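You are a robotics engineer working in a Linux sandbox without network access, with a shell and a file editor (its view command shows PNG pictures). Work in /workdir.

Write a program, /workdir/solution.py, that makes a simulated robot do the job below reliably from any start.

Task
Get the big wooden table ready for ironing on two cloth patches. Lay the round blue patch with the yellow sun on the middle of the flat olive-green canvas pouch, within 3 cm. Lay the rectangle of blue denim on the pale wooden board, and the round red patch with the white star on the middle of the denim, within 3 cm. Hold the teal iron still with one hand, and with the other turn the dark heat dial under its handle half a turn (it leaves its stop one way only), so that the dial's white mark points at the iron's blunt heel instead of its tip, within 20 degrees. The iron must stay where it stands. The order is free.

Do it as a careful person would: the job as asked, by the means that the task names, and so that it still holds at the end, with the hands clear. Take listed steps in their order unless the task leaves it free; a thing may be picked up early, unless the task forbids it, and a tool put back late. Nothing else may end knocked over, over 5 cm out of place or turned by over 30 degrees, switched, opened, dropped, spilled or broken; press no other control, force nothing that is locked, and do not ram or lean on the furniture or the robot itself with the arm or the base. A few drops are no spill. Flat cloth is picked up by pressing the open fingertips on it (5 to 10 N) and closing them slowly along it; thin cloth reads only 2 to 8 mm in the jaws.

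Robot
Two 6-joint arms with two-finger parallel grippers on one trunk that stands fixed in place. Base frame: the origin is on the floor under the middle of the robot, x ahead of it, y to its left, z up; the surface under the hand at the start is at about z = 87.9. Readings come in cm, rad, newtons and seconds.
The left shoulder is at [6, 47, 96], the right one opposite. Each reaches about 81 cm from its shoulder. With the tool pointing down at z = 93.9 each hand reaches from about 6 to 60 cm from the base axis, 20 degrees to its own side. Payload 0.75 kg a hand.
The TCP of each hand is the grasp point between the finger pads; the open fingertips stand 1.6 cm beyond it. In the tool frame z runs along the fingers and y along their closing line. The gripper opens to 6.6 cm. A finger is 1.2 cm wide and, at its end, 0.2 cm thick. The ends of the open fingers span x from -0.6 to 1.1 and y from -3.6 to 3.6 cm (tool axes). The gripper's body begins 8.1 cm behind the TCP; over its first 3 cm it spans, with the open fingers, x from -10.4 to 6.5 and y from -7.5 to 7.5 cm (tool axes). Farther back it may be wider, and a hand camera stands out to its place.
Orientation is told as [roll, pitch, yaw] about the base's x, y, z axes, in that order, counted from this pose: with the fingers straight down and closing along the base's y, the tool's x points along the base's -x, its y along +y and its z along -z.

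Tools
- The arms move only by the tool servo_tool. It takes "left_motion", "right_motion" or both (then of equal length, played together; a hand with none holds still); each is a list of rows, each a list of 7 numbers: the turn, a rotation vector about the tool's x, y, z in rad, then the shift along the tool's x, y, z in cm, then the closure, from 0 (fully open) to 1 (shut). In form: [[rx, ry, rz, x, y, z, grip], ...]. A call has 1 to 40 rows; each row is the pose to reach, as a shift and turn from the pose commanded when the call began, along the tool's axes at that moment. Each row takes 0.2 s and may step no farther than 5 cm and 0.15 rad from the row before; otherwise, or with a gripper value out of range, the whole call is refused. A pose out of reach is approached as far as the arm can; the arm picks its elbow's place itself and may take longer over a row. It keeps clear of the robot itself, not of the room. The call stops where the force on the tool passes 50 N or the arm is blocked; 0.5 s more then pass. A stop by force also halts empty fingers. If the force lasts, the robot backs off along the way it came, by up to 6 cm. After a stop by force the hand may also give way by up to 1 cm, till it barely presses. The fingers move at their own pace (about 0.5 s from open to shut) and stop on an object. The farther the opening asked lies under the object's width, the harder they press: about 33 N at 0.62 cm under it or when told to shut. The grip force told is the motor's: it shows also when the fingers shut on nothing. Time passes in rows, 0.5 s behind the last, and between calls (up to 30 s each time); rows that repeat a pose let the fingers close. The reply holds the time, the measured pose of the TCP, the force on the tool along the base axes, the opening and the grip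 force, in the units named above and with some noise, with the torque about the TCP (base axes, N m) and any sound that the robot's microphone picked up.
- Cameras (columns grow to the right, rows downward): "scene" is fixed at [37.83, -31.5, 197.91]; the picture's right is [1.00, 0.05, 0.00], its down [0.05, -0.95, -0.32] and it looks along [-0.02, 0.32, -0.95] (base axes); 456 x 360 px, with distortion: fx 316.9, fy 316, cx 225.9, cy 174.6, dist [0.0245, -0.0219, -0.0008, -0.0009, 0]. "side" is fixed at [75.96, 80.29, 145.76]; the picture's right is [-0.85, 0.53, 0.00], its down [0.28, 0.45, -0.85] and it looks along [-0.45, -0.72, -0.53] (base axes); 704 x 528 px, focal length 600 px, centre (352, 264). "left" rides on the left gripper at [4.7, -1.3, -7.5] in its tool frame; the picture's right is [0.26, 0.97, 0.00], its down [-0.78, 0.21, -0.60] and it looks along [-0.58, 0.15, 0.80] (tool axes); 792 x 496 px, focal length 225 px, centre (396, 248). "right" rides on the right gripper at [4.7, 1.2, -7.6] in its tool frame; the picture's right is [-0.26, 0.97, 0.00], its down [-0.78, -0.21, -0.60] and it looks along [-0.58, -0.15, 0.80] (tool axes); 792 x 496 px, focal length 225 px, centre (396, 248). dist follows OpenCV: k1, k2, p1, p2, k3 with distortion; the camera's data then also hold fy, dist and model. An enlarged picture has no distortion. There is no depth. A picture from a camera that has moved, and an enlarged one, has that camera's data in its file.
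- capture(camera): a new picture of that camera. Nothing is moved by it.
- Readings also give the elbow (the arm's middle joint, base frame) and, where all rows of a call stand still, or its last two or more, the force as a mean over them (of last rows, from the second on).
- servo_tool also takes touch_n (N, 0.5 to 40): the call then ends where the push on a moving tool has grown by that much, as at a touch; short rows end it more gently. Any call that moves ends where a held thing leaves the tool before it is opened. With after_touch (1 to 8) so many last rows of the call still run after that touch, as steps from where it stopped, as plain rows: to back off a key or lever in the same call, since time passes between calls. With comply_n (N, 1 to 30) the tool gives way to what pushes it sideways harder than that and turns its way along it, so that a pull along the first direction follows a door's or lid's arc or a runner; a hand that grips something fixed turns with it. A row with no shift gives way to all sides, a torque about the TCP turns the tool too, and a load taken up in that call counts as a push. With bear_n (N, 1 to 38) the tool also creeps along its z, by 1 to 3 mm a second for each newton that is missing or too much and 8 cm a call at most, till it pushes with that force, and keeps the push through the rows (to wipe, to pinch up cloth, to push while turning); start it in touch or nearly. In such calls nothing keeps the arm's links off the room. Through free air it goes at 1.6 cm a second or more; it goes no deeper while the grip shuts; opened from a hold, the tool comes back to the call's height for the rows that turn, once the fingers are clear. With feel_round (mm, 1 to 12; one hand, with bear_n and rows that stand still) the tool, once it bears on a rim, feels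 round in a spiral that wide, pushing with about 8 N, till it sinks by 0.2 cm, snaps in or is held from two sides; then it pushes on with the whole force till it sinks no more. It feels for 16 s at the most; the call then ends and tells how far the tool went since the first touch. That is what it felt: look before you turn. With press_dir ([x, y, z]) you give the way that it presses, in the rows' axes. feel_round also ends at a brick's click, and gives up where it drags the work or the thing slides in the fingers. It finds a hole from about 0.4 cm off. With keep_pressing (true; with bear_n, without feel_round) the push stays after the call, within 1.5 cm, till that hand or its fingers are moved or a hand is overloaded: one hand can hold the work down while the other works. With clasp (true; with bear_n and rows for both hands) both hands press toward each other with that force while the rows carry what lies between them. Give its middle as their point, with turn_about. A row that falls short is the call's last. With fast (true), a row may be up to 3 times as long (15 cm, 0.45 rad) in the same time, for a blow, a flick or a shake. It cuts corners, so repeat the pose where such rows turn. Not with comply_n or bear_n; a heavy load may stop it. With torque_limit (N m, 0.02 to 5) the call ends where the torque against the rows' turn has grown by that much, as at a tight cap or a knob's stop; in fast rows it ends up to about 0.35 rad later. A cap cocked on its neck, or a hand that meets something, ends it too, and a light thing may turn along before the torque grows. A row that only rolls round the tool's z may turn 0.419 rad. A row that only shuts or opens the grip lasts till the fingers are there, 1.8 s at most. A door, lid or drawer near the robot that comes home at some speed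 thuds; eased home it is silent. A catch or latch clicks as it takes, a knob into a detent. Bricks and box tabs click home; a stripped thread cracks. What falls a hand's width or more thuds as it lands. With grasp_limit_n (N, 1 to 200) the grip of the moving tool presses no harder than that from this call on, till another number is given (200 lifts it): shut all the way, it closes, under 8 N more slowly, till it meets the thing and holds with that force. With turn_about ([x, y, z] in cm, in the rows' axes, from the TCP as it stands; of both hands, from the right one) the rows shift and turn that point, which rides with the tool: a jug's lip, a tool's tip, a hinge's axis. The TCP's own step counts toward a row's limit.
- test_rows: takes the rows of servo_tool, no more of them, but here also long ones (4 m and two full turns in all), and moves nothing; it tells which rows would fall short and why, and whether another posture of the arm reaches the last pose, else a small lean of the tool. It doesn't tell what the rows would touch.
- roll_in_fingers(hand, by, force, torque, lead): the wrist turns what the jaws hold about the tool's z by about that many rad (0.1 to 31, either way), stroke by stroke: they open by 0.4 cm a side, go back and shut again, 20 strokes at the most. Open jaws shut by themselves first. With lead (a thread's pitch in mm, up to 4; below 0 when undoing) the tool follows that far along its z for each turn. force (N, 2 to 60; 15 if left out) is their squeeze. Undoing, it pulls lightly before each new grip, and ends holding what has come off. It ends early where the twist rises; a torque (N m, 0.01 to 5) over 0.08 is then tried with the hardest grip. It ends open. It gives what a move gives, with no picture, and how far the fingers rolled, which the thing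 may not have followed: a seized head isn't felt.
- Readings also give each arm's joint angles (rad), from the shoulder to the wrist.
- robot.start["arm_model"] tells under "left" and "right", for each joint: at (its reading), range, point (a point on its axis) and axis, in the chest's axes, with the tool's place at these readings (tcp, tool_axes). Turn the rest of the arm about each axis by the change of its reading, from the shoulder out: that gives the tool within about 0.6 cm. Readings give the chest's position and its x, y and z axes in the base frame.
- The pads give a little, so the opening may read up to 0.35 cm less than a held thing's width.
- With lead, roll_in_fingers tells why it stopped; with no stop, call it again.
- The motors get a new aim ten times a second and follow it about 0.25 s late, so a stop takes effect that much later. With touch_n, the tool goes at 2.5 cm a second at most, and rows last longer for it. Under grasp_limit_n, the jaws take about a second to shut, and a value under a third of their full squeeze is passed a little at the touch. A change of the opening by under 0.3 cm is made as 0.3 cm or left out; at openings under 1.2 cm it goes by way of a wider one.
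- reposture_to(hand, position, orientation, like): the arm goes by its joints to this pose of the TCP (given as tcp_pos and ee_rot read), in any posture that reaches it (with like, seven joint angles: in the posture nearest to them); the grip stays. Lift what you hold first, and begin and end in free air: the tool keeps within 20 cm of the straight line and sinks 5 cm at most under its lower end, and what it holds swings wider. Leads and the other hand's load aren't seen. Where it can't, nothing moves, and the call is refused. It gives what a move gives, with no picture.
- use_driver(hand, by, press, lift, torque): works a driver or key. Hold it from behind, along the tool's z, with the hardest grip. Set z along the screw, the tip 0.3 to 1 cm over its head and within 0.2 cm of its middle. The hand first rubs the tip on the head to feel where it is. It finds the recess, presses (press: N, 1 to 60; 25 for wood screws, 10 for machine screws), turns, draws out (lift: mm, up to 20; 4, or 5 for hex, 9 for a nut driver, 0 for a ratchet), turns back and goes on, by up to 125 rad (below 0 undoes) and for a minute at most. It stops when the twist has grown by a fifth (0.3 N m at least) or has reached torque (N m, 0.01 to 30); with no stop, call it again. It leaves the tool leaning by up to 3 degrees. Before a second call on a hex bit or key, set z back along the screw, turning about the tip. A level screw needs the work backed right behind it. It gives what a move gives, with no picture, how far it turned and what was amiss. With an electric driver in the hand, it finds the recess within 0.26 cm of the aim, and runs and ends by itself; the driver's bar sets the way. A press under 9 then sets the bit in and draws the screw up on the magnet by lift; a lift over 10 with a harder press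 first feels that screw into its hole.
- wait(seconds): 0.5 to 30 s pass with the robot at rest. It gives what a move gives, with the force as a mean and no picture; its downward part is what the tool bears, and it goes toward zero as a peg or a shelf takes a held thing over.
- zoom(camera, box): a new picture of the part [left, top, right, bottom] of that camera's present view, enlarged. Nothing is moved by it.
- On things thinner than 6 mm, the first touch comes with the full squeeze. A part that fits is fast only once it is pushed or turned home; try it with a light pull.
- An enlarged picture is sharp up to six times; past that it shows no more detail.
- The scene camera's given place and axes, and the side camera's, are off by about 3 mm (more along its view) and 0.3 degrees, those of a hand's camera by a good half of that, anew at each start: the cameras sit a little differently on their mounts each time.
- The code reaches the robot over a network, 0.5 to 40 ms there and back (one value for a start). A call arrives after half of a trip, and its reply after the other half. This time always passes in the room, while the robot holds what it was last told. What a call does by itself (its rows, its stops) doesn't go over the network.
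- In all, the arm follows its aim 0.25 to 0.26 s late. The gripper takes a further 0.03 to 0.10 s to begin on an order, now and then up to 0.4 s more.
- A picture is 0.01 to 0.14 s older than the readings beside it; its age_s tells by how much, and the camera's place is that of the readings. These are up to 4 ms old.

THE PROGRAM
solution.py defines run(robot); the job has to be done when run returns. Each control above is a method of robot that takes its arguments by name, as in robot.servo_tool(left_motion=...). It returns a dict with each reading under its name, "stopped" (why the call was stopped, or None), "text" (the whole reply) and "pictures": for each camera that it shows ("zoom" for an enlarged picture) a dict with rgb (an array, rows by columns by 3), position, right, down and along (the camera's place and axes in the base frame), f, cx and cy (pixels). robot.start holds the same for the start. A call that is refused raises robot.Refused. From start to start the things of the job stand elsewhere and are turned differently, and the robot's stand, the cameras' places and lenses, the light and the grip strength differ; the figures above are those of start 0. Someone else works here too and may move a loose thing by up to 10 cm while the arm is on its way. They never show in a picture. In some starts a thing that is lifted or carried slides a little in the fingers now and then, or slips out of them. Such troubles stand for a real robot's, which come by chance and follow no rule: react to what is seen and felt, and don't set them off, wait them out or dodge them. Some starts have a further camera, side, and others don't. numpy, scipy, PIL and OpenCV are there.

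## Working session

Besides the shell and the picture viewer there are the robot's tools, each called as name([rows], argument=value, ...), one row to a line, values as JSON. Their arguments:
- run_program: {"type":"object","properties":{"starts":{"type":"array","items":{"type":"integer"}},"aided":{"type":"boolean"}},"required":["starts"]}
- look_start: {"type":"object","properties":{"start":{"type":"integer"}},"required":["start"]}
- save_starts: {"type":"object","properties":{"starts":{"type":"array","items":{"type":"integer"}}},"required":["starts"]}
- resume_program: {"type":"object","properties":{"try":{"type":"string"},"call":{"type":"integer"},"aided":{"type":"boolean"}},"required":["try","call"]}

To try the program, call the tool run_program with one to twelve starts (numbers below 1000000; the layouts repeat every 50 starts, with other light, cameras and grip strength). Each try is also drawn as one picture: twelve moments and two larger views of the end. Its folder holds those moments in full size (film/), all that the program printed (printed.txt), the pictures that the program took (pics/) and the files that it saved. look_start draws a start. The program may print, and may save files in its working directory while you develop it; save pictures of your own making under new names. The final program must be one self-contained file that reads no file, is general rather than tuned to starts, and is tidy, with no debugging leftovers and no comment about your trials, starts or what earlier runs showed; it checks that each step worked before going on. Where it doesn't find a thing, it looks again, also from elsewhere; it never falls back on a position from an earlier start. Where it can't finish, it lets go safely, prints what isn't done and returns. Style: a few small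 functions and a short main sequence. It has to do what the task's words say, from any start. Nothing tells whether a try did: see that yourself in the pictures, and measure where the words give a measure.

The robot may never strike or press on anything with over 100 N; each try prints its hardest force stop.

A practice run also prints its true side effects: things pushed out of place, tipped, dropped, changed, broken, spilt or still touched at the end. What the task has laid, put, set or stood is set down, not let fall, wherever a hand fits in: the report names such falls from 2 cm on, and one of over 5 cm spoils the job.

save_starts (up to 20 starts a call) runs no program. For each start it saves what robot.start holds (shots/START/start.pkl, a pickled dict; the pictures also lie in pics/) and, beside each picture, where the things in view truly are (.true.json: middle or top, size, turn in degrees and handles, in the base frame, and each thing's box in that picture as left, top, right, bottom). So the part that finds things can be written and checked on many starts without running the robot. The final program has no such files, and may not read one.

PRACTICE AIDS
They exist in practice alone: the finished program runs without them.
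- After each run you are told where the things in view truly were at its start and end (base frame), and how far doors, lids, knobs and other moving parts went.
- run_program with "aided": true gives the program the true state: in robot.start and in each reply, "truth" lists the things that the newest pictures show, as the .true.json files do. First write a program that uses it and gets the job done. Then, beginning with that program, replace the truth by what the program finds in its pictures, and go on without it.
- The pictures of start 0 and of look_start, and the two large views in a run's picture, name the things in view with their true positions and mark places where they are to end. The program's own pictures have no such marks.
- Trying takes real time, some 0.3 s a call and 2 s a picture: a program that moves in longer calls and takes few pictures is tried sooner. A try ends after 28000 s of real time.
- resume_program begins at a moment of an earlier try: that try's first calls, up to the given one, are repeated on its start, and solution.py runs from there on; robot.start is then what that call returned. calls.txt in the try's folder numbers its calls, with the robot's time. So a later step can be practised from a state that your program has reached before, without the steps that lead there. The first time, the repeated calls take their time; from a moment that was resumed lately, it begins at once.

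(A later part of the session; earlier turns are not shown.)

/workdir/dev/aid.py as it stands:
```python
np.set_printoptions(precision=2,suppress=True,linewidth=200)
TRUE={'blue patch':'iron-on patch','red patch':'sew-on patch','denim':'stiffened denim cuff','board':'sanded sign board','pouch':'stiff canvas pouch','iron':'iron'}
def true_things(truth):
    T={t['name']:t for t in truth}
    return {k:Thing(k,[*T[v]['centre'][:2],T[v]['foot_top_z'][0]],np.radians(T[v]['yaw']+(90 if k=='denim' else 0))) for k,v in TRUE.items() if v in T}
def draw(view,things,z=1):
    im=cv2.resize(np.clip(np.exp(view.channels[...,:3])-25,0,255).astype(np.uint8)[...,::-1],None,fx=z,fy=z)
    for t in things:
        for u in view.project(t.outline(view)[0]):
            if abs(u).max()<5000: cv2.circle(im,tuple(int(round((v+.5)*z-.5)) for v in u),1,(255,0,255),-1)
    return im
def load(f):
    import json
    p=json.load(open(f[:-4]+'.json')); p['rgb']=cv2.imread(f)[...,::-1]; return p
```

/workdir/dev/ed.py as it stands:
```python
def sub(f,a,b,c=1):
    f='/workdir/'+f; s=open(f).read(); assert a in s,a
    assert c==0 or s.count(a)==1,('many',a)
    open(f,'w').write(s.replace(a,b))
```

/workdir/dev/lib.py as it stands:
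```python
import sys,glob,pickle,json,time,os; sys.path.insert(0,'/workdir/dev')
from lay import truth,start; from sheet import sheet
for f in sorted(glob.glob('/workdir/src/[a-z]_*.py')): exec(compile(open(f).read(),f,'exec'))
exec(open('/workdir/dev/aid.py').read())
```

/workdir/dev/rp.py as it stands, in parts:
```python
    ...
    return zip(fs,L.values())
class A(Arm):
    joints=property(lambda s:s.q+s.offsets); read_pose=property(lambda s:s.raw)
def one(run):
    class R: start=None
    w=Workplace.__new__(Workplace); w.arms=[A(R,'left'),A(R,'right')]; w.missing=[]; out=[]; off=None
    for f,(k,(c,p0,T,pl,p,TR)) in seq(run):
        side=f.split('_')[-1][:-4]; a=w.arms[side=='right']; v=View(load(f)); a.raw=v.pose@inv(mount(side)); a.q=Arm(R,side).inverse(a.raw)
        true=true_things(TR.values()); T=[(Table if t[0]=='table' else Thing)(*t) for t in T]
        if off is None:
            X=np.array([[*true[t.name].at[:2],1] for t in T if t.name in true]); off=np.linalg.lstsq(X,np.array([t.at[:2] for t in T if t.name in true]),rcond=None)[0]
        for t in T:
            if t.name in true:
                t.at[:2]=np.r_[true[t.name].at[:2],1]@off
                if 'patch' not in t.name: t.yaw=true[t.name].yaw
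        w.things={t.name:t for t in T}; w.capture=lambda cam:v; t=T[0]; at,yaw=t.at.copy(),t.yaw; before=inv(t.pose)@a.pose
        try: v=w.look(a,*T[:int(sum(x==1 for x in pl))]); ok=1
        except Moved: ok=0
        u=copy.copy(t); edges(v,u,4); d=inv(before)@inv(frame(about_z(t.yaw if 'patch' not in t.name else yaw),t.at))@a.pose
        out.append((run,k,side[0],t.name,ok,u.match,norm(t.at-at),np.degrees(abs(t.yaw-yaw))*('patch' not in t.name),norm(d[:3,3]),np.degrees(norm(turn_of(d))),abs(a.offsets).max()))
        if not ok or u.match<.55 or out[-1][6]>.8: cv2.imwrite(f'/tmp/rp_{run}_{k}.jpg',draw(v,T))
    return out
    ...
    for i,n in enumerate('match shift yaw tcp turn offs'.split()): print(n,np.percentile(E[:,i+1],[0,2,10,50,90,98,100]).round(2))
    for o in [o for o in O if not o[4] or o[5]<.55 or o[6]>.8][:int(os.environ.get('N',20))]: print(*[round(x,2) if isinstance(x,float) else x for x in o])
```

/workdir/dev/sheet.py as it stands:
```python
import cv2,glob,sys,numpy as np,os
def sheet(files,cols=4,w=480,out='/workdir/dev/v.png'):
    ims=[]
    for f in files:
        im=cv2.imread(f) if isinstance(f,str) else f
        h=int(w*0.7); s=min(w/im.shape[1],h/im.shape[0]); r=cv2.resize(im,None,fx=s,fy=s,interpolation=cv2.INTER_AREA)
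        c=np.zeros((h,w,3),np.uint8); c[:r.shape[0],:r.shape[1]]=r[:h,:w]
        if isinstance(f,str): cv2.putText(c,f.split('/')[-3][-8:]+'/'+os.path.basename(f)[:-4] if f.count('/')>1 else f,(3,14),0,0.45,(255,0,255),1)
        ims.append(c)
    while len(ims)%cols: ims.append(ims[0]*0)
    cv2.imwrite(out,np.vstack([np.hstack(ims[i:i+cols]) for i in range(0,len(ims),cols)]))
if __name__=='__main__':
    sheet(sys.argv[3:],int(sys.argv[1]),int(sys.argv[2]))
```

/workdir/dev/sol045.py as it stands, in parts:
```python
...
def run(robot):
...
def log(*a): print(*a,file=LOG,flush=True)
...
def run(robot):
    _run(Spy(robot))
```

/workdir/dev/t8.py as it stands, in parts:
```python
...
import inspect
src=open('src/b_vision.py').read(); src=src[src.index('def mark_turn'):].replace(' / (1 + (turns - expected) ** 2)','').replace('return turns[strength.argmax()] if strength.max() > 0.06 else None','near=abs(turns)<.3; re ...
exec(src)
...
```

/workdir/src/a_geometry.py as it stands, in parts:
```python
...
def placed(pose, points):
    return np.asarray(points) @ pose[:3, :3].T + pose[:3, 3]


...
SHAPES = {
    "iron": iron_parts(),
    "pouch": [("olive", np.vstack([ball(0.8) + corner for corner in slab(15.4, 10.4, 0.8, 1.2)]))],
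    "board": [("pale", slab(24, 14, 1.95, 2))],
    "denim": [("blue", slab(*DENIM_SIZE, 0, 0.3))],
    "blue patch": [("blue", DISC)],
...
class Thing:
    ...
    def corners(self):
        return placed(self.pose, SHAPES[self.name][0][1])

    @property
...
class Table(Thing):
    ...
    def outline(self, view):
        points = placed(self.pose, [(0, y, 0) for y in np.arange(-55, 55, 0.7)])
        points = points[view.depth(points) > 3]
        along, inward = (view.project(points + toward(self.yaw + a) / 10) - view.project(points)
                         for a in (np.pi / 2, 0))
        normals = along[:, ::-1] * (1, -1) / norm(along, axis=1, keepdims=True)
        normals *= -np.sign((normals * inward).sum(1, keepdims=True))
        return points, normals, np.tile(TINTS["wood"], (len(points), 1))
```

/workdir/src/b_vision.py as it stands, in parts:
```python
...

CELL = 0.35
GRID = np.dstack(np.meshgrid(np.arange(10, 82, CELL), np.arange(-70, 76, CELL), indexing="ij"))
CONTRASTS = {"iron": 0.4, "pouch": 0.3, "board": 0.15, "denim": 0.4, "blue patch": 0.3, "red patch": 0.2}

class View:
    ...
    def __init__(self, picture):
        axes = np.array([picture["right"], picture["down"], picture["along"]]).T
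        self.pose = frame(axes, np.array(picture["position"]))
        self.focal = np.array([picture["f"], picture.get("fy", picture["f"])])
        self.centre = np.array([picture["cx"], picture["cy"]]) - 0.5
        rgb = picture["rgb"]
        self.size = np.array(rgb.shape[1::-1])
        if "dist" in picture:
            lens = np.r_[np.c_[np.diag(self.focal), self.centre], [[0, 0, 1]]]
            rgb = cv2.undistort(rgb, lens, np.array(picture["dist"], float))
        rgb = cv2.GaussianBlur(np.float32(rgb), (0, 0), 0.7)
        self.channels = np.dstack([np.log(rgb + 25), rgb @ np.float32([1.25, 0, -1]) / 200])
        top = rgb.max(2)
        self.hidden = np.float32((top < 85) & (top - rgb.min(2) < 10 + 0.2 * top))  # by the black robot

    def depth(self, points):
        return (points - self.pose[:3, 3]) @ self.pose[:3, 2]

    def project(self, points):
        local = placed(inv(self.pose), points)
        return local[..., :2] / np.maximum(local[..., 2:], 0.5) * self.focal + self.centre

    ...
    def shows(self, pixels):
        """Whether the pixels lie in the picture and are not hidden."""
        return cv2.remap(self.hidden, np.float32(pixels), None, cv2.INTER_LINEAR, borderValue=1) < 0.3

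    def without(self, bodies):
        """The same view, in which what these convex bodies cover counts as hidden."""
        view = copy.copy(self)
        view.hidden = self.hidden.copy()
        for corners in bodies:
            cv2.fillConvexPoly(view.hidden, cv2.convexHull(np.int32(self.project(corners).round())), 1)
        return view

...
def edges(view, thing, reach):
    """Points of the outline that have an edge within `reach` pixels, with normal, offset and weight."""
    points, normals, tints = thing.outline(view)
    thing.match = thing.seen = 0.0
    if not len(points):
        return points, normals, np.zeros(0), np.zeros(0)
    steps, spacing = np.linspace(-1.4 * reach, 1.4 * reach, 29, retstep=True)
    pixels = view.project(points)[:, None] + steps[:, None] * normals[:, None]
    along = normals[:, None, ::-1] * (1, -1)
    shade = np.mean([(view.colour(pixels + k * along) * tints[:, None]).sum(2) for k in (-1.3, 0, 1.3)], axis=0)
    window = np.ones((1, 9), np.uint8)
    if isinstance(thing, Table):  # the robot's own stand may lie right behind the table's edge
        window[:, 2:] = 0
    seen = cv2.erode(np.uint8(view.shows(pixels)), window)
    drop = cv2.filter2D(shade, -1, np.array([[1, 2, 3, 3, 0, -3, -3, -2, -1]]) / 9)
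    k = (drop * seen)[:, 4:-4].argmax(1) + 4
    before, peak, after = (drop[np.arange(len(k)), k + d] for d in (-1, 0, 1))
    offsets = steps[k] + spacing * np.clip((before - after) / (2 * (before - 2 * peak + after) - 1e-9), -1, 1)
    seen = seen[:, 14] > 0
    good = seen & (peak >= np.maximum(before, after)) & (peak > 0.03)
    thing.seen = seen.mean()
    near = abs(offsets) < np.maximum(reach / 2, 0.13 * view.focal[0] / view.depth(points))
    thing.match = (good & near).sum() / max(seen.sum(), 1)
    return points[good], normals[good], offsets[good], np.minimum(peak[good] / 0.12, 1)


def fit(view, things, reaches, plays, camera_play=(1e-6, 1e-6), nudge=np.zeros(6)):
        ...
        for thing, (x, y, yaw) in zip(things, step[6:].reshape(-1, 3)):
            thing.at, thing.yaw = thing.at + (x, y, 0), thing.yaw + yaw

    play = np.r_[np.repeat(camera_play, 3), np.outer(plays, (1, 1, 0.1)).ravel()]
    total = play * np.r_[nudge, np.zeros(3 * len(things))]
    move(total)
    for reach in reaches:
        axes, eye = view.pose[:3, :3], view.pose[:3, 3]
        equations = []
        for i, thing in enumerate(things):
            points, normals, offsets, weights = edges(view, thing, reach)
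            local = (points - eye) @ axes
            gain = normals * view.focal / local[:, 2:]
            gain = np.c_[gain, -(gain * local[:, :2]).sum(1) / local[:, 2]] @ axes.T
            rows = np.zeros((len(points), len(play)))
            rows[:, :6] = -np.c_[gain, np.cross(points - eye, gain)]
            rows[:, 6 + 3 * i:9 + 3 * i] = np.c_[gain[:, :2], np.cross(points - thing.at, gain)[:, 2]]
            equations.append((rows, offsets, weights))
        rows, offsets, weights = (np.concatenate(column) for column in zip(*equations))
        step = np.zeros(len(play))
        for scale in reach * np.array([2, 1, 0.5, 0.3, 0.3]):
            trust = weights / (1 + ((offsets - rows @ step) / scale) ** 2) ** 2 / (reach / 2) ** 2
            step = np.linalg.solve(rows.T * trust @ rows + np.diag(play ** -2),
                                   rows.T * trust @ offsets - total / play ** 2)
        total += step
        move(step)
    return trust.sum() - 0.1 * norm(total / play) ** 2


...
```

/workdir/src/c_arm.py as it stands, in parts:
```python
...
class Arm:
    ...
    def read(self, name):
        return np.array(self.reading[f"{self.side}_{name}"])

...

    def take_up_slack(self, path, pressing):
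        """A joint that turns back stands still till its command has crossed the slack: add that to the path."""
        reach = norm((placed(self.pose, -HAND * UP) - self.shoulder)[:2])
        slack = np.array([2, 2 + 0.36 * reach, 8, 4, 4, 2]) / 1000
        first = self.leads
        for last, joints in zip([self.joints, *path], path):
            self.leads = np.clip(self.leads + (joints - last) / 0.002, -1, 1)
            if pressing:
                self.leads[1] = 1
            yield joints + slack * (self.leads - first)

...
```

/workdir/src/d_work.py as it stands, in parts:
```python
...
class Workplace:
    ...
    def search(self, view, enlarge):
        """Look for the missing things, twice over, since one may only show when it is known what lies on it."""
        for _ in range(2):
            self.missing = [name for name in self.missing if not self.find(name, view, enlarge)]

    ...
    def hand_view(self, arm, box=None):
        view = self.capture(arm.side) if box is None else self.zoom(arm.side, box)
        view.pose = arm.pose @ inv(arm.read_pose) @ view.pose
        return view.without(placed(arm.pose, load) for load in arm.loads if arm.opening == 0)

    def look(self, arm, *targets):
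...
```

View /workdir/dev/v.png

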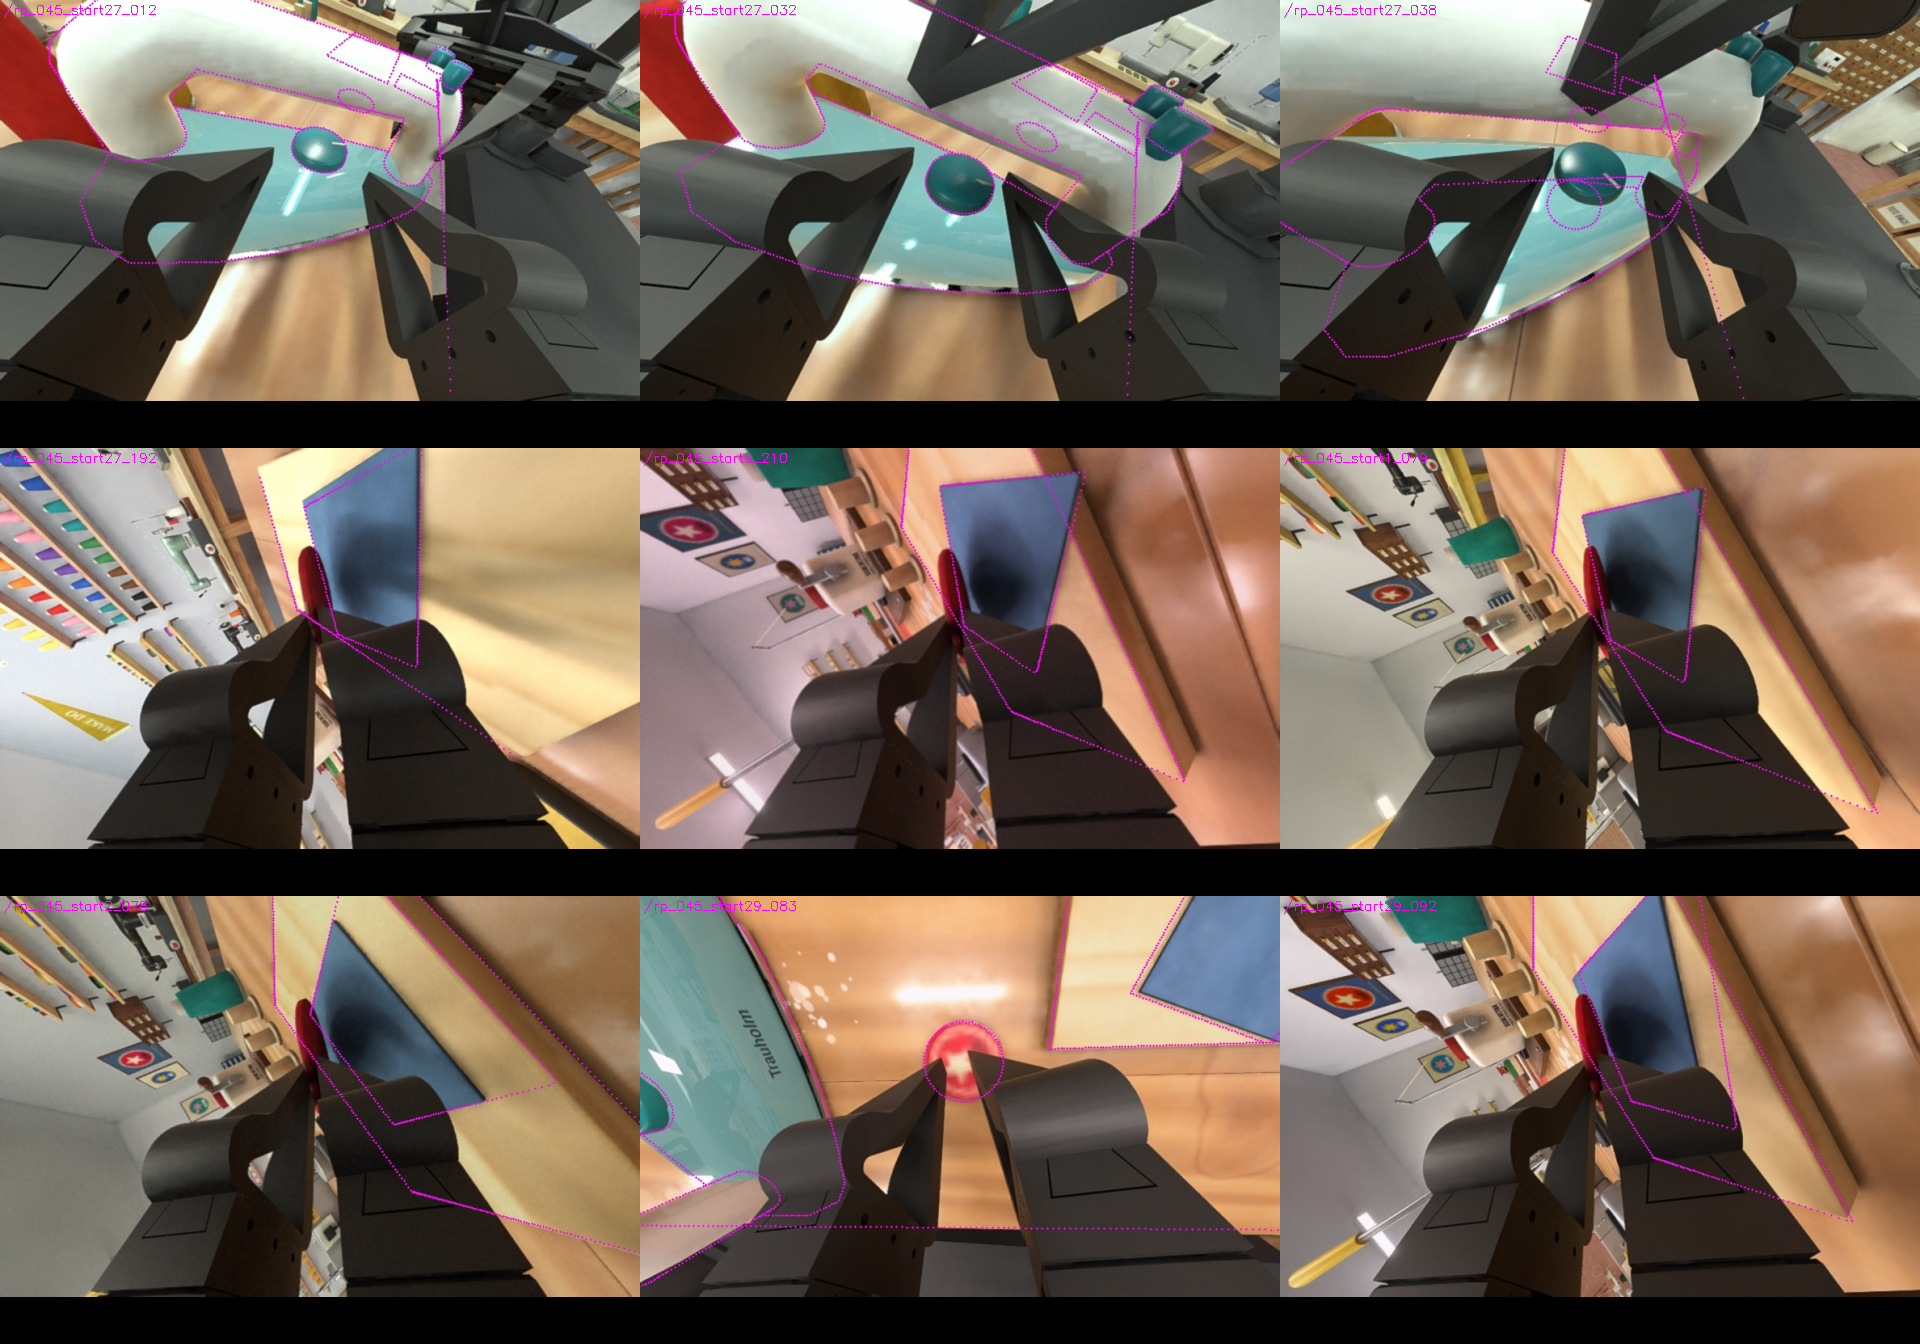

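```bash
cd /workdir && cp -r src /tmp/src_w5 && cat > /tmp/e.py <<'EOF'
import sys; sys.path.insert(0,'/workdir/dev')
from ed import sub
sub('src/a_geometry.py','''        points = placed(self.pose, [(0, y, 0) for y in np.arange(-55, 55, 0.7)])
        points = points[view.depth(points) > 3]
''','''        points = placed(self.pose, np.outer(np.arange(-55, 55, 0.35), (0, 1, 0)))
        points = points[view.depth(points) > 3]
        marks = norm(np.diff(view.project(points), axis=0), axis=1).cumsum() // 4
        points = points[np.unique(marks, return_index=True)[1]]
''')
sub('src/a_geometry.py','''        return placed(self.pose, SHAPES[self.name][0][1])
''','''        return placed(self.pose, np.vstack([points for _, points in SHAPES[self.name]]))
''')
sub('src/b_vision.py','''    window = np.ones((1, 9), np.uint8)
    if isinstance(thing, Table):  # the robot's own stand may lie right behind the table's edge
        window[:, 2:] = 0
    seen = cv2.erode(np.uint8(view.shows(pixels)), window)
''','''    window = np.ones((1, 9), np.uint8)
    if isinstance(thing, Table):  # the robot's own stand may lie right behind the table's edge
        window[:, 2:] = 0
    seen = cv2.erode(np.uint8(view.shows(pixels)), window)
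    if thing.name in ("denim", "blue patch") and seen.any():  # edges between quite other colours do not count
        shade = np.maximum(shade, np.percentile(shade[seen > 0], 85) - 0.6)
''')
sub('src/b_vision.py','''    return points[good], normals[good], offsets[good], np.minimum(peak[good] / 0.12, 1)
''','''    return points[seen], normals[seen], offsets[seen], (good * np.minimum(peak / 0.12, 1))[seen]
''')
sub('src/b_vision.py','''"""Points of the outline that have an edge within `reach` pixels, with normal, offset and weight."""''',
'''"""The outline's visible points and normals, with the offset and weight of an edge within `reach` pixels."""''')
sub('src/b_vision.py','''        equations = []
        for i, thing in enumerate(things):
            points, normals, offsets, weights = edges(view, thing, reach)
''','''        past_iron = view.without(thing.corners for thing in things if thing.name == "iron")
        equations = []
        for i, thing in enumerate(things):
            points, normals, offsets, weights = edges(view if thing.name == "iron" else past_iron, thing, reach)
''')
sub('src/b_vision.py','''            equations.append((rows, offsets, weights))
        rows, offsets, weights = (np''','''            equations.append((rows, offsets, weights, np.full(len(rows), i)))
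        rows, offsets, weights, owners = (np''')
sub('src/b_vision.py','''    return trust.sum() - 0.1 * norm(total / play) ** 2
''','''    return np.maximum(np.bincount(owners, trust * (reach / 2) ** 2 - 0.3), 0).sum() - PW * norm(total / play) ** 2
''')
sub('src/b_vision.py','''CELL = 0.35
''','''CELL = 0.35
PW = float(__import__("os").environ.get("PW", 1))
''')
EOF
python3 /tmp/e.py; grep -n "\.corners\|\.top\b" src/*.py | head -20; cat dev/t13.py
```

```text
src/a_geometry.py:157:        return np.r_[self.at[:2], self.corners[:, 2].max()]
src/b_vision.py:99:        past_iron = view.without(thing.corners for thing in things if thing.name == "iron")
src/d_work.py:54:        covers = [thing.corners for thing in self.things.values() if name in BASES.get(thing.name, ())]
src/d_work.py:71:        heights = [base.top[2] for base in bases if base.beyond_rim(at_height(base.top[2])) < 0]
src/e_patch.py:50:    work.approach(arm, base, best(from_the_top(base.top, aside), score, f"lay the {name}"), (2.3 * UP, 0.5 * UP))
src/f_denim.py:16:    poses = from_the_top(thing.top + 0.5 * toward(work["table"].yaw))
src/f_denim.py:109:        return [scoop(heading, base.top - back * toward(heading) + up * UP, *steep) for back, up, *steep in
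exec(open('/workdir/dev/lib.py').read())
R={}; done=set()
for run in sorted(glob.glob('/workdir/runs/0[23]*'))[::-1]:
    if not os.path.exists(run+'/log.txt'): continue
    import re; S=[]
    for l in open(run+'/log.txt'):
        if re.search(r'fit \d+ \| table',l): S.append({})
        m=re.search(r'fit \d+ \| ([a-z ]+) m.* true \[([^\]]*)\]',l)
        if m and S: S[-1][m[1]]=Thing(m[1],np.array(m[2].split(','),float)-(0,0,7.5*(m[1]=='iron')),0)
    fs=sorted(glob.glob(run+'/pics/*.png'),key=lambda f:int(os.path.basename(f).split('_')[0]))
    sc=[i for i,f in enumerate(fs) if f.endswith('scene.png')][1:]
    if len(sc)!=len(S): continue
    for i,T in zip(sc,S):
        f=fs[i]
        if 'iron' not in T: continue
        key=(run.split('_')[1],*[tuple(np.round(t.at/3)) for t in T.values()])
        if key in done: continue
        done.add(key); v=View(load(f)); Z=[]
        for g in fs[i+1:]:
            if 'zoom' not in g: break
            Z.append((g,View(load(g))))
        for n in T:
            for t in candidates(v,n,88.):
                g,z=min(Z,key=lambda z:norm(z[1].project(t.at+4*UP)/z[1].size-.5))
                if norm(z.project(t.at+4*UP)/z.size-.5)>.08: continue
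                s=v.pose[:3,3]-t.at; k=(run.split('_')[1],n,*np.round(t.at/2))
                if k in done: continue
                done.add(k)
                if norm((t.at-T[n].at)[:2])<4 and n in BASES and T[n].at[2]>T['iron'].at[2]+1: t.at=t.at+s*2/s[2]
                u=fit_close_up(z,t); ok=bool(norm((u.at-T[n].at)[:2])<3)
                R.setdefault((n,ok),[]).append(u.match if u.seen>.4 else 0)
                if ok!=(u.match>(.8 if ok else .62) and u.seen>.4): print(g[14:],n,ok,round(u.match,2),round(u.seen,2),u.at.round(1),T[n].at)
for k,v in sorted(R.items()): print(k,len(v),np.percentile(v,[0,10,50,90,100]).round(2))
```

```bash
cd /workdir && for p in 1 3; do PW=$p OMP_NUM_THREADS=1 N=30 python3 dev/rp.py 045_start{27,9,1,2,16,29}; done
```

```text
310 looks 1.11 s; failed 3
match [0.01 0.51 0.67 0.79 0.98 1.   1.  ]
shift [0.   0.   0.03 0.16 0.36 0.58 0.83]
yaw [0.   0.   0.   0.18 0.71 1.24 1.89]
tcp [0.   0.03 0.09 0.25 0.68 1.2  2.57]
turn [0.   0.04 0.17 0.61 1.64 3.66 8.55]
offs [0.02 0.02 0.04 0.05 0.08 0.1  0.11]
045_start9 015 l iron 1 0.81 0.81 0.91 0.62 0.55 0.04
045_start9 210 r denim 1 0.48 0.02 0.55 0.1 0.78 0.07
045_start1 048 l blue patch 0 0.32 0.0 0.0 0.0 0.0 0.06
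045_start1 058 r denim 1 0.93 0.83 1.63 0.04 0.65 0.05
045_start1 079 r denim 1 0.5 0.13 0.2 0.49 0.57 0.07
045_start2 078 r denim 1 0.26 0.42 0.65 1.17 1.46 0.09
045_start16 078 r denim 0 0.23 0.0 0.0 0.0 0.0 0.04
045_start29 083 r red patch 1 0.49 0.35 0.0 0.44 0.8 0.1
045_start29 092 r denim 0 0.01 0.0 0.0 0.0 0.0 0.09
310 looks 1.07 s; failed 2
match [0.01 0.53 0.67 0.79 0.98 1.   1.  ]
shift [0.   0.   0.03 0.15 0.34 0.52 0.78]
yaw [0.   0.   0.   0.18 0.71 1.15 1.89]
tcp [0.   0.03 0.09 0.24 0.69 1.19 2.57]
turn [0.   0.05 0.17 0.59 1.6  3.66 8.55]
offs [0.02 0.02 0.04 0.05 0.08 0.1  0.11]
045_start9 210 r denim 1 0.48 0.02 0.56 0.1 0.79 0.07
045_start1 048 l blue patch 0 0.32 0.0 0.0 0.0 0.0 0.06
045_start1 079 r denim 1 0.47 0.12 0.23 0.45 0.54 0.07
045_start2 078 r denim 1 0.43 0.18 0.91 0.73 1.37 0.09
045_start16 078 r denim 1 0.46 0.3 0.8 0.21 1.85 0.05
045_start29 083 r red patch 1 0.52 0.28 0.0 0.49 1.03 0.09
045_start29 092 r denim 0 0.01 0.0 0.0 0.0 0.0 0.09
```

```bash
cd /workdir && python3 dev/sheet.py 3 600 /tmp/rp_045_start{9_210,1_048,1_079,2_078,16_078,29_092}.jpg
```

```text
(no output)
```

View /workdir/dev/v.png

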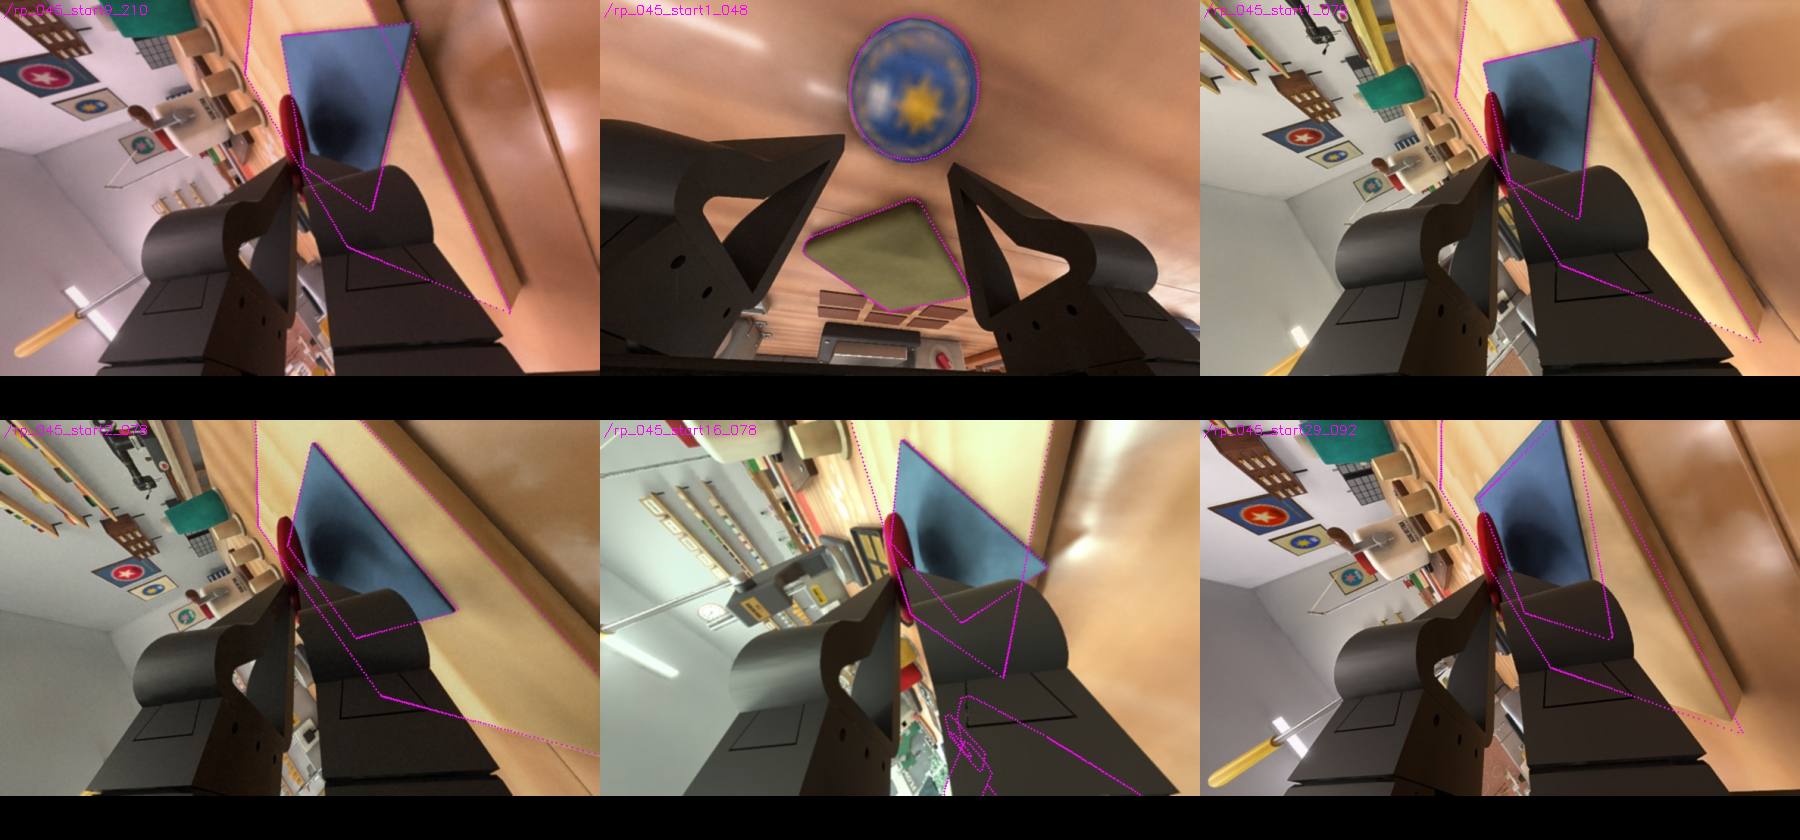

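```bash
cd /workdir && cat > /tmp/e.py <<'EOF'
import sys; sys.path.insert(0,'/workdir/dev')
from ed import sub
sub('src/b_vision.py','''thing.name in ("denim", "blue patch") and''','''thing.name == "denim" and''')
sub('src/b_vision.py','''        self.hidden = np.float32((top < 85) & (top - rgb.min(2) < 10 + 0.2 * top))  # by the black robot
''','''        black = np.float32((top < 85) & (top - rgb.min(2) < 10 + 0.2 * top))
        self.hidden = cv2.morphologyEx(black, cv2.MORPH_OPEN, np.ones((9, 9)))  # by the robot
''')
sub('src/b_vision.py','''PW = float(__import__("os").environ.get("PW", 1))
''','')
sub('src/b_vision.py','PW *','3 *')
EOF
python3 /tmp/e.py; grep "fit [0-9]* | blue" runs/045_start9/log.txt | cut -c1-150 | head -40;  OMP_NUM_THREADS=1 N=30 python3 dev/rp.py 045_start{27,9,1,2,16,29}
```

```text
  fit 5 | blue patch m1.00 s0.56 at [37.02 36.04 88.  ] 2 true [36.8, 36.1, 87.8] yaw -38.0 tilt 0 
  fit 45 | blue patch m0.95 s0.60 at [37.02 36.05 88.  ] 4 true [36.8, 36.1, 87.8] yaw -38.0 tilt 0 
  fit 54 | blue patch m0.24 s0.85 at [53.3  34.02 90.  ] 1 true [54.1, 33.2, 89.8] yaw -29.0 tilt 0 
  fit 55 | blue patch m0.47 s0.60 at [70.2  26.55 88.  ] -2 true [54.1, 33.2, 89.8] yaw -29.0 tilt 0 
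  fit 56 | blue patch m0.12 s0.83 at [ 73.09 -55.62  88.  ] -0 true [54.1, 33.2, 89.8] yaw -29.0 tilt 0 
  fit 58 | blue patch m0.24 s0.86 at [53.32 34.04 90.  ] 1 true [54.1, 33.2, 89.8] yaw -29.0 tilt 0 
  fit 59 | blue patch m0.45 s0.60 at [70.21 26.56 88.  ] -2 true [54.1, 33.2, 89.8] yaw -29.0 tilt 0 
  fit 60 | blue patch m0.10 s0.85 at [ 73.07 -55.69  88.  ] -0 true [54.1, 33.2, 89.8] yaw -29.0 tilt 0 
  fit 62 | blue patch m0.49 s0.92 at [55.53 32.34 90.  ] -0 true [54.1, 33.2, 89.8] yaw -29.0 tilt 0 
  fit 63 | blue patch m0.49 s0.53 at [71.17 26.61 88.  ] 1 true [54.1, 33.2, 89.8] yaw -29.0 tilt 0 
  fit 64 | blue patch m0.38 s0.81 at [59.99 -6.52 88.  ] -0 true [54.1, 33.2, 89.8] yaw -29.0 tilt 0 
  fit 65 | blue patch m1.00 s0.29 at [54.55 33.29 90.  ] -0 true [54.1, 33.2, 89.8] yaw -29.0 tilt 0 
  fit 66 | blue patch m0.47 s0.44 at [71.17 26.53 88.  ] 0 true [54.1, 33.2, 89.8] yaw -29.0 tilt 0 
  fit 67 | blue patch m0.41 s0.81 at [60.01 -6.47 88.  ] 0 true [54.1, 33.2, 89.8] yaw -29.0 tilt 0 
  fit 69 | blue patch m0.36 s0.54 at [ 42.45 -37.59  88.  ] 0 true [54.1, 33.2, 89.8] yaw -29.0 tilt 0 
  fit 70 | blue patch m0.24 s0.63 at [ 71.49 -54.01  88.  ] -3 true [54.1, 33.2, 89.8] yaw -29.0 tilt 0 
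  fit 71 | blue patch m0.60 s0.54 at [ 68.91 -12.5   88.  ] 0 true [54.1, 33.2, 89.8] yaw -29.0 tilt 0 
  fit 72 | blue patch m0.38 s0.55 at [ 42.45 -37.58  88.  ] 1 true [54.1, 33.2, 89.8] yaw -29.0 tilt 0 
  fit 73 | blue patch m0.47 s0.75 at [ 71.7  -53.96  88.  ] 1 true [54.1, 33.2, 89.8] yaw -29.0 tilt 0 
  fit 74 | blue patch m0.51 s0.54 at [ 68.92 -11.88  88.  ] -1 true [54.1, 33.2, 89.8] yaw -29.0 tilt 0 
  fit 79 | blue patch m0.30 s0.86 at [53.23 33.91 90.  ] 2 true [54.1, 33.2, 89.8] yaw -29.0 tilt 0 
  fit 80 | blue patch m0.43 s0.61 at [70.2  26.57 88.  ] -1 true [54.1, 33.2, 89.8] yaw -29.0 tilt 0 
  fit 81 | blue patch m0.13 s0.84 at [ 73.14 -55.61  88.  ] -1 true [54.1, 33.2, 89.8] yaw -29.0 tilt 0 
  fit 83 | blue patch m0.33 s0.87 at [55.47 32.44 90.  ] -1 true [54.1, 33.2, 89.8] yaw -29.0 tilt 0 
  fit 84 | blue patch m0.46 s0.63 at [70.21 26.58 88.  ] -2 true [54.1, 33.2, 89.8] yaw -29.0 tilt 0 
  fit 85 | blue patch m0.22 s0.89 at [ 73.54 -56.96  88.  ] -1 true [54.1, 33.2, 89.8] yaw -29.0 tilt 0 
  fit 87 | blue patch m0.98 s0.34 at [54.57 33.33 90.  ] 0 true [54.1, 33.2, 89.8] yaw -29.0 tilt 0 
  fit 88 | blue patch m0.51 s0.52 at [71.3 26.7 88. ] -2 true [54.1, 33.2, 89.8] yaw -29.0 tilt 0 
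  fit 89 | blue patch m0.41 s0.70 at [57.75 11.33 88.  ] -1 true [54.1, 33.2, 89.8] yaw -29.0 tilt 0 
  fit 90 | blue patch m0.94 s0.42 at [54.57 33.32 90.  ] 0 true [54.1, 33.2, 89.8] yaw -29.0 tilt 0 
  fit 101 | blue patch m0.42 s0.87 at [55.54 32.54 90.  ] 1 true [54.1, 33.2, 89.8] yaw -29.0 tilt 0 
  fit 102 | blue patch m0.28 s0.85 at [53.29 33.98 90.  ] 1 true [54.1, 33.2, 89.8] yaw -29.0 tilt 0 
  fit 103 | blue patch m0.45 s0.62 at [70.21 26.55 88.  ] -1 true [54.1, 33.2, 89.8] yaw -29.0 tilt 0 
  fit 104 | blue patch m0.43 s0.85 at [ 72.42 -54.31  88.  ] 1 true [54.1, 33.2, 89.8] yaw -29.0 tilt 0 
  fit 106 | blue patch m0.30 s0.86 at [55.49 32.45 90.  ] 0 true [54.1, 33.2, 89.8] yaw -29.0 tilt 0 
  fit 107 | blue patch m0.29 s0.87 at [53.32 34.03 90.  ] 0 true [54.1, 33.2, 89.8] yaw -29.0 tilt 0 
  fit 108 | blue patch m0.43 s0.63 at [70.2  26.53 88.  ] -2 true [54.1, 33.2, 89.8] yaw -29.0 tilt 0 
  fit 109 | blue patch m0.13 s0.87 at [ 73.14 -55.89  88.  ] -0 true [54.1, 33.2, 89.8] yaw -29.0 tilt 0 
  fit 111 | blue patch m0.53 s0.86 at [55.53 32.4  90.  ] 0 true [54.1, 33.2, 89.8] yaw -29.0 tilt 0 
  fit 112 | blue patch m0.50 s0.92 at [55.5  32.33 90.  ] 1 true [54.1, 33.2, 89.8] yaw -29.0 tilt 0 
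310 looks 1.08 s; failed 0
match [0.35 0.62 0.7  0.8  0.99 1.   1.  ]
shift [0.   0.   0.03 0.17 0.44 0.61 0.89]
yaw [0.   0.   0.   0.16 0.65 1.26 1.76]
tcp [0.02 0.04 0.1  0.26 0.68 1.29 2.59]
turn [0.03 0.07 0.14 0.61 1.64 3.9  8.54]
offs [0.02 0.02 0.03 0.05 0.08 0.1  0.11]
045_start9 013 l iron 1 0.8 0.87 0.96 0.69 0.73 0.04
045_start16 063 r denim 1 0.99 0.89 0.34 0.98 1.14 0.05
045_start29 083 r red patch 1 0.35 0.27 0.0 0.32 0.44 0.09
```

```bash
cd /workdir && ls runs/045_start9/pics | grep png | sort -n | tr '\n' ' ' | cut -c1-1500; python3 dev/sheet.py 3 500 runs/045_start9/fit0{54,55,62,71}.jpg /tmp/rp_045_start29_083.jpg /tmp/rp_045_start16_063.jpg
```

```text
000_left.png 000_right.png 000_scene.png 000_side.png 001_scene.png 007_scene.png 008_zoom.png 009_zoom.png 010_zoom.png 011_zoom.png 012_zoom.png 013_zoom.png 018_right.png 020_right.png 025_right.png 035_left.png 037_left.png 041_left.png 043_left.png 044_zoom.png 047_left.png 048_zoom.png 058_left.png 059_zoom.png 062_left.png 063_zoom.png 073_left.png 074_zoom.png 077_left.png 078_zoom.png 090_left.png 091_zoom.png 093_left.png 094_zoom.png 103_left.png 104_zoom.png 106_left.png 107_zoom.png 117_left.png 118_zoom.png 120_left.png 121_zoom.png 131_left.png 132_zoom.png 135_left.png 136_zoom.png 148_scene.png 149_zoom.png 150_zoom.png 151_zoom.png 152_zoom.png 153_zoom.png 154_zoom.png 157_left.png 160_left.png 170_left.png 180_scene.png 181_zoom.png 182_zoom.png 183_zoom.png 184_zoom.png 185_zoom.png 186_zoom.png 187_zoom.png 188_zoom.png 189_zoom.png 190_zoom.png 191_zoom.png 193_left.png 194_zoom.png 195_zoom.png 196_zoom.png 197_zoom.png 198_zoom.png 199_zoom.png 203_right.png 204_zoom.png 205_zoom.png 206_zoom.png 207_zoom.png 208_zoom.png 209_zoom.png 212_scene.png 213_zoom.png 214_zoom.png 215_zoom.png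 216_zoom.png 217_zoom.png 218_zoom.png 219_zoom.png 220_zoom.png 221_zoom.png 222_zoom.png 223_zoom.png 225_left.png 226_zoom.png 227_zoom.png 228_zoom.png 229_zoom.png 235_right.png 239_right.png 243_right.png 245_right.png 250_scene.png 251_zoom.png 252_zoom.png 253_zoom.png 254_zoom.png 255_zoom.png 256_zoom.png 257_zoom.png 258_zoom.png 259_zoom.png 260_zoom.png 26
```

View /workdir/dev/v.png

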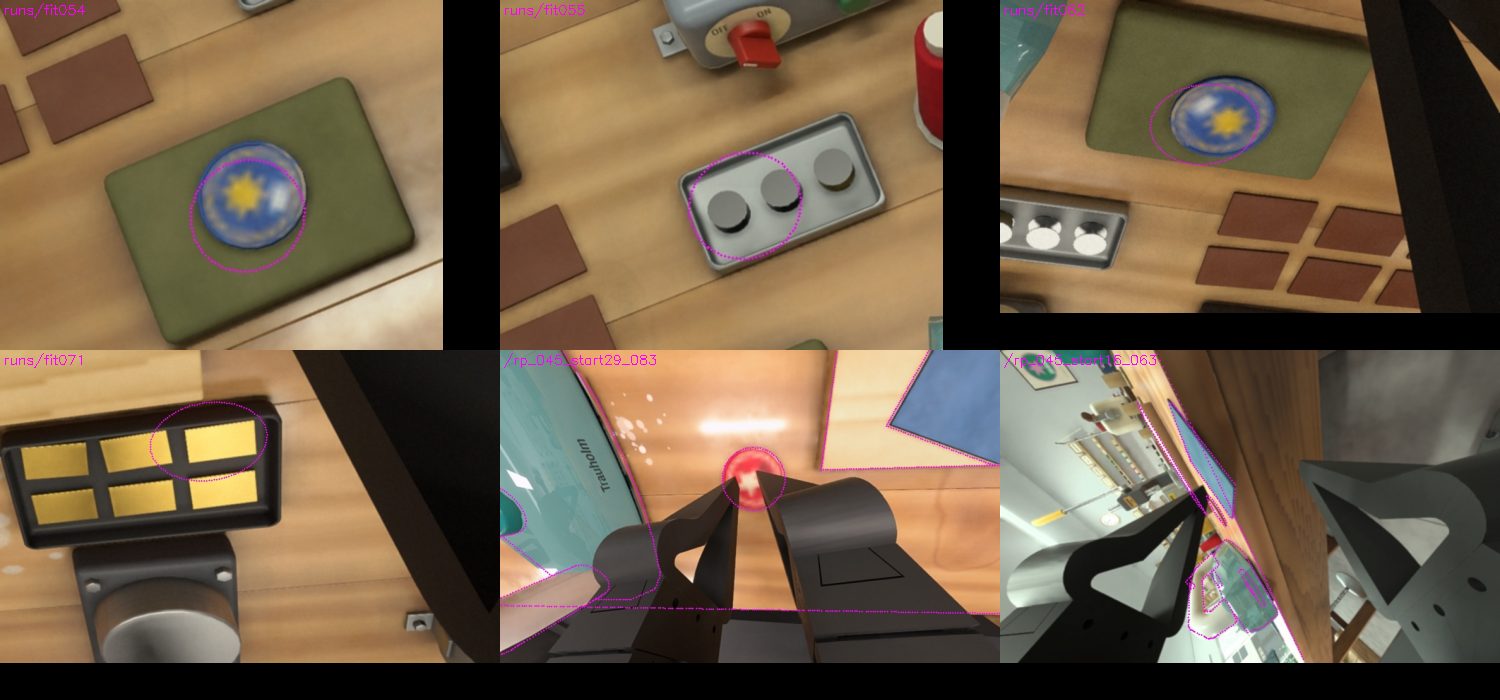

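```bash
cd /workdir && cat > /tmp/e.py <<'EOF'
import sys; sys.path.insert(0,'/workdir/dev')
from ed import sub
sub('src/d_work.py','''        return view.without(placed(arm.pose, load) for load in arm.loads if arm.opening == 0)
''','''        return view.without(arm.blinkers())
''')
sub('src/c_arm.py','''    def take_up_slack(self''','''    def blinkers(self):
        """What stands before the hand's camera, as corners of convex bodies: the fingers and what they hold."""
        balls = self.balls(self.joints, self.read("finger_gap"))[:20, None]
        corners = balls[..., :3] + balls[..., 3:] * np.r_[np.eye(3), -np.eye(3)]
        held = [placed(self.pose, load) for load in self.loads if self.opening == 0]
        return [np.vstack(corners[::2]), np.vstack(corners[1::2]), *held]

    def take_up_slack(self''')
sub('dev/rp.py','''        true=true_things''','''        a.reading={side+'_finger_gap':gap(run,side,c)}
        true=true_things''')
sub('dev/rp.py','''class A(Arm)''','''import re
def gap(run,side,c):
    g=6.6
    for l in open(f'/workdir/runs/{run}/log.txt'):
        m=re.match(r'(\\d+) \\S+ ([lr]) .* gap (\\S+)',l)
        if m and int(m[1])<=c and m[2]==side[0]: g=float(m[3])
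    return g
class A(Arm)''')
sub('dev/aid.py','''    for t in things:
''','''    h=cv2.resize(view.hidden,im.shape[1::-1])>.5; im[h]=im[h]*.6+(0,40,0)
    for t in things:
''')
sub('dev/aid.py','''    return im
''','''        P,N,O,W=edges(view,copy.copy(t),max(4,view.focal[0]/view.depth(t.at)*.55*(view.focal[0]>400)))
        for u in (view.project(P)+N*O[:,None])[W>0]: cv2.circle(im,tuple(int(round((v+.5)*z-.5)) for v in u),1,(255,255,0),-1)
    return im
''')
sub('dev/rp.py','''u.match<.55 or out''','''u.match<.65 or out''')
sub('dev/rp.py','''o[5]<.55''','''o[5]<.65''')
sub('dev/t13.py',"0[23]*","0[234]*")
sub('dev/t13.py',"""        if re.search(r'fit \\d+ \\| table',l): S.append({})""","""        if re.search(r'fit \\d+ \\| '+('table' if run[14:17]<'039' else 'iron m(1|0.[789])'),l): S.append({})""")
EOF
python3 /tmp/e.py; grep "fit [0-9]* | blue patch m\(1\|0.[789]\)" runs/045_start9/log.txt | cut -c1-100 | grep -v "at .5[345]"; (OMP_NUM_THREADS=1 timeout 560 python3 dev/t13.py > /tmp/t13.txt 2>&1 &) ; OMP_NUM_THREADS=1 N=30 python3 dev/rp.py 045_start{27,9,1,2,16,29}; cat /tmp/t13.txt
```

```text
  fit 5 | blue patch m1.00 s0.56 at [37.02 36.04 88.  ] 2 true [36.8, 36.1, 87.8] yaw -38.0 tilt 0 
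  fit 45 | blue patch m0.95 s0.60 at [37.02 36.05 88.  ] 4 true [36.8, 36.1, 87.8] yaw -38.0 tilt 0 
  fit 298 | blue patch m0.75 s0.51 at [ 68.61 -11.45  88.  ] -0 true [54.1, 33.2, 89.8] yaw -29.0 ti
  fit 313 | blue patch m0.74 s0.18 at [ 67.21 -12.3   88.  ] -1 true [54.1, 33.2, 89.8] yaw -29.0 ti
  fit 317 | blue patch m0.81 s0.12 at [ 67.25 -12.3   88.  ] -0 true [54.1, 33.2, 89.8] yaw -29.0 ti
  fit 344 | blue patch m0.75 s0.06 at [ 67.41 -12.21  88.  ] 0 true [54.1, 33.2, 89.8] yaw -29.0 til
  fit 348 | blue patch m0.71 s0.11 at [ 67.33 -12.22  88.  ] -0 true [54.1, 33.2, 89.8] yaw -29.0 ti
310 looks 1.41 s; failed 0
match [0.57 0.65 0.71 0.83 1.   1.   1.  ]
shift [0.   0.   0.03 0.17 0.44 0.65 0.92]
yaw [0.   0.   0.   0.16 0.67 1.28 1.88]
tcp [0.01 0.03 0.09 0.26 0.71 1.3  2.59]
turn [0.02 0.07 0.15 0.61 1.73 3.9  8.54]
offs [0.02 0.02 0.03 0.05 0.08 0.1  0.11]
045_start9 013 l iron 1 0.82 0.89 0.94 0.7 0.72 0.04
045_start9 119 r table 1 0.59 0.0 0.0 1.09 1.02 0.06
045_start9 148 r table 1 0.64 0.0 0.0 0.35 0.62 0.07
045_start2 029 l iron 1 0.62 0.07 0.37 0.1 0.71 0.02
045_start16 063 r denim 1 0.99 0.92 0.33 0.98 1.15 0.05
045_start16 077 r red patch 1 0.57 0.79 0.0 1.53 1.25 0.02
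045_start29 083 r red patch 1 0.64 0.43 0.0 0.46 0.59 0.09
045_start29 084 r red patch 1 0.58 0.56 0.0 0.5 0.45 0.09
('blue patch', False) 2 [0.3 0.3 0.3 0.3 0.3]
('blue patch', True) 9 [0.8  0.85 0.88 0.92 0.96]
('board', False) 1 [0.33 0.33 0.33 0.33 0.33]
('board', True) 6 [0.89 0.94 1.   1.   1.  ]
('denim', False) 3 [0.45 0.46 0.48 0.5  0.5 ]
('denim', True) 13 [0.99 0.99 1.   1.   1.  ]
('iron', False) 1 [0.17 0.17 0.17 0.17 0.17]
('iron', True) 6 [0.83 0.84 0.91 0.96 0.97]
('pouch', True) 6 [0.85 0.9  0.97 1.   1.  ]
('red patch', True) 13 [0.81 0.85 0.97 1.   1.  ]
```

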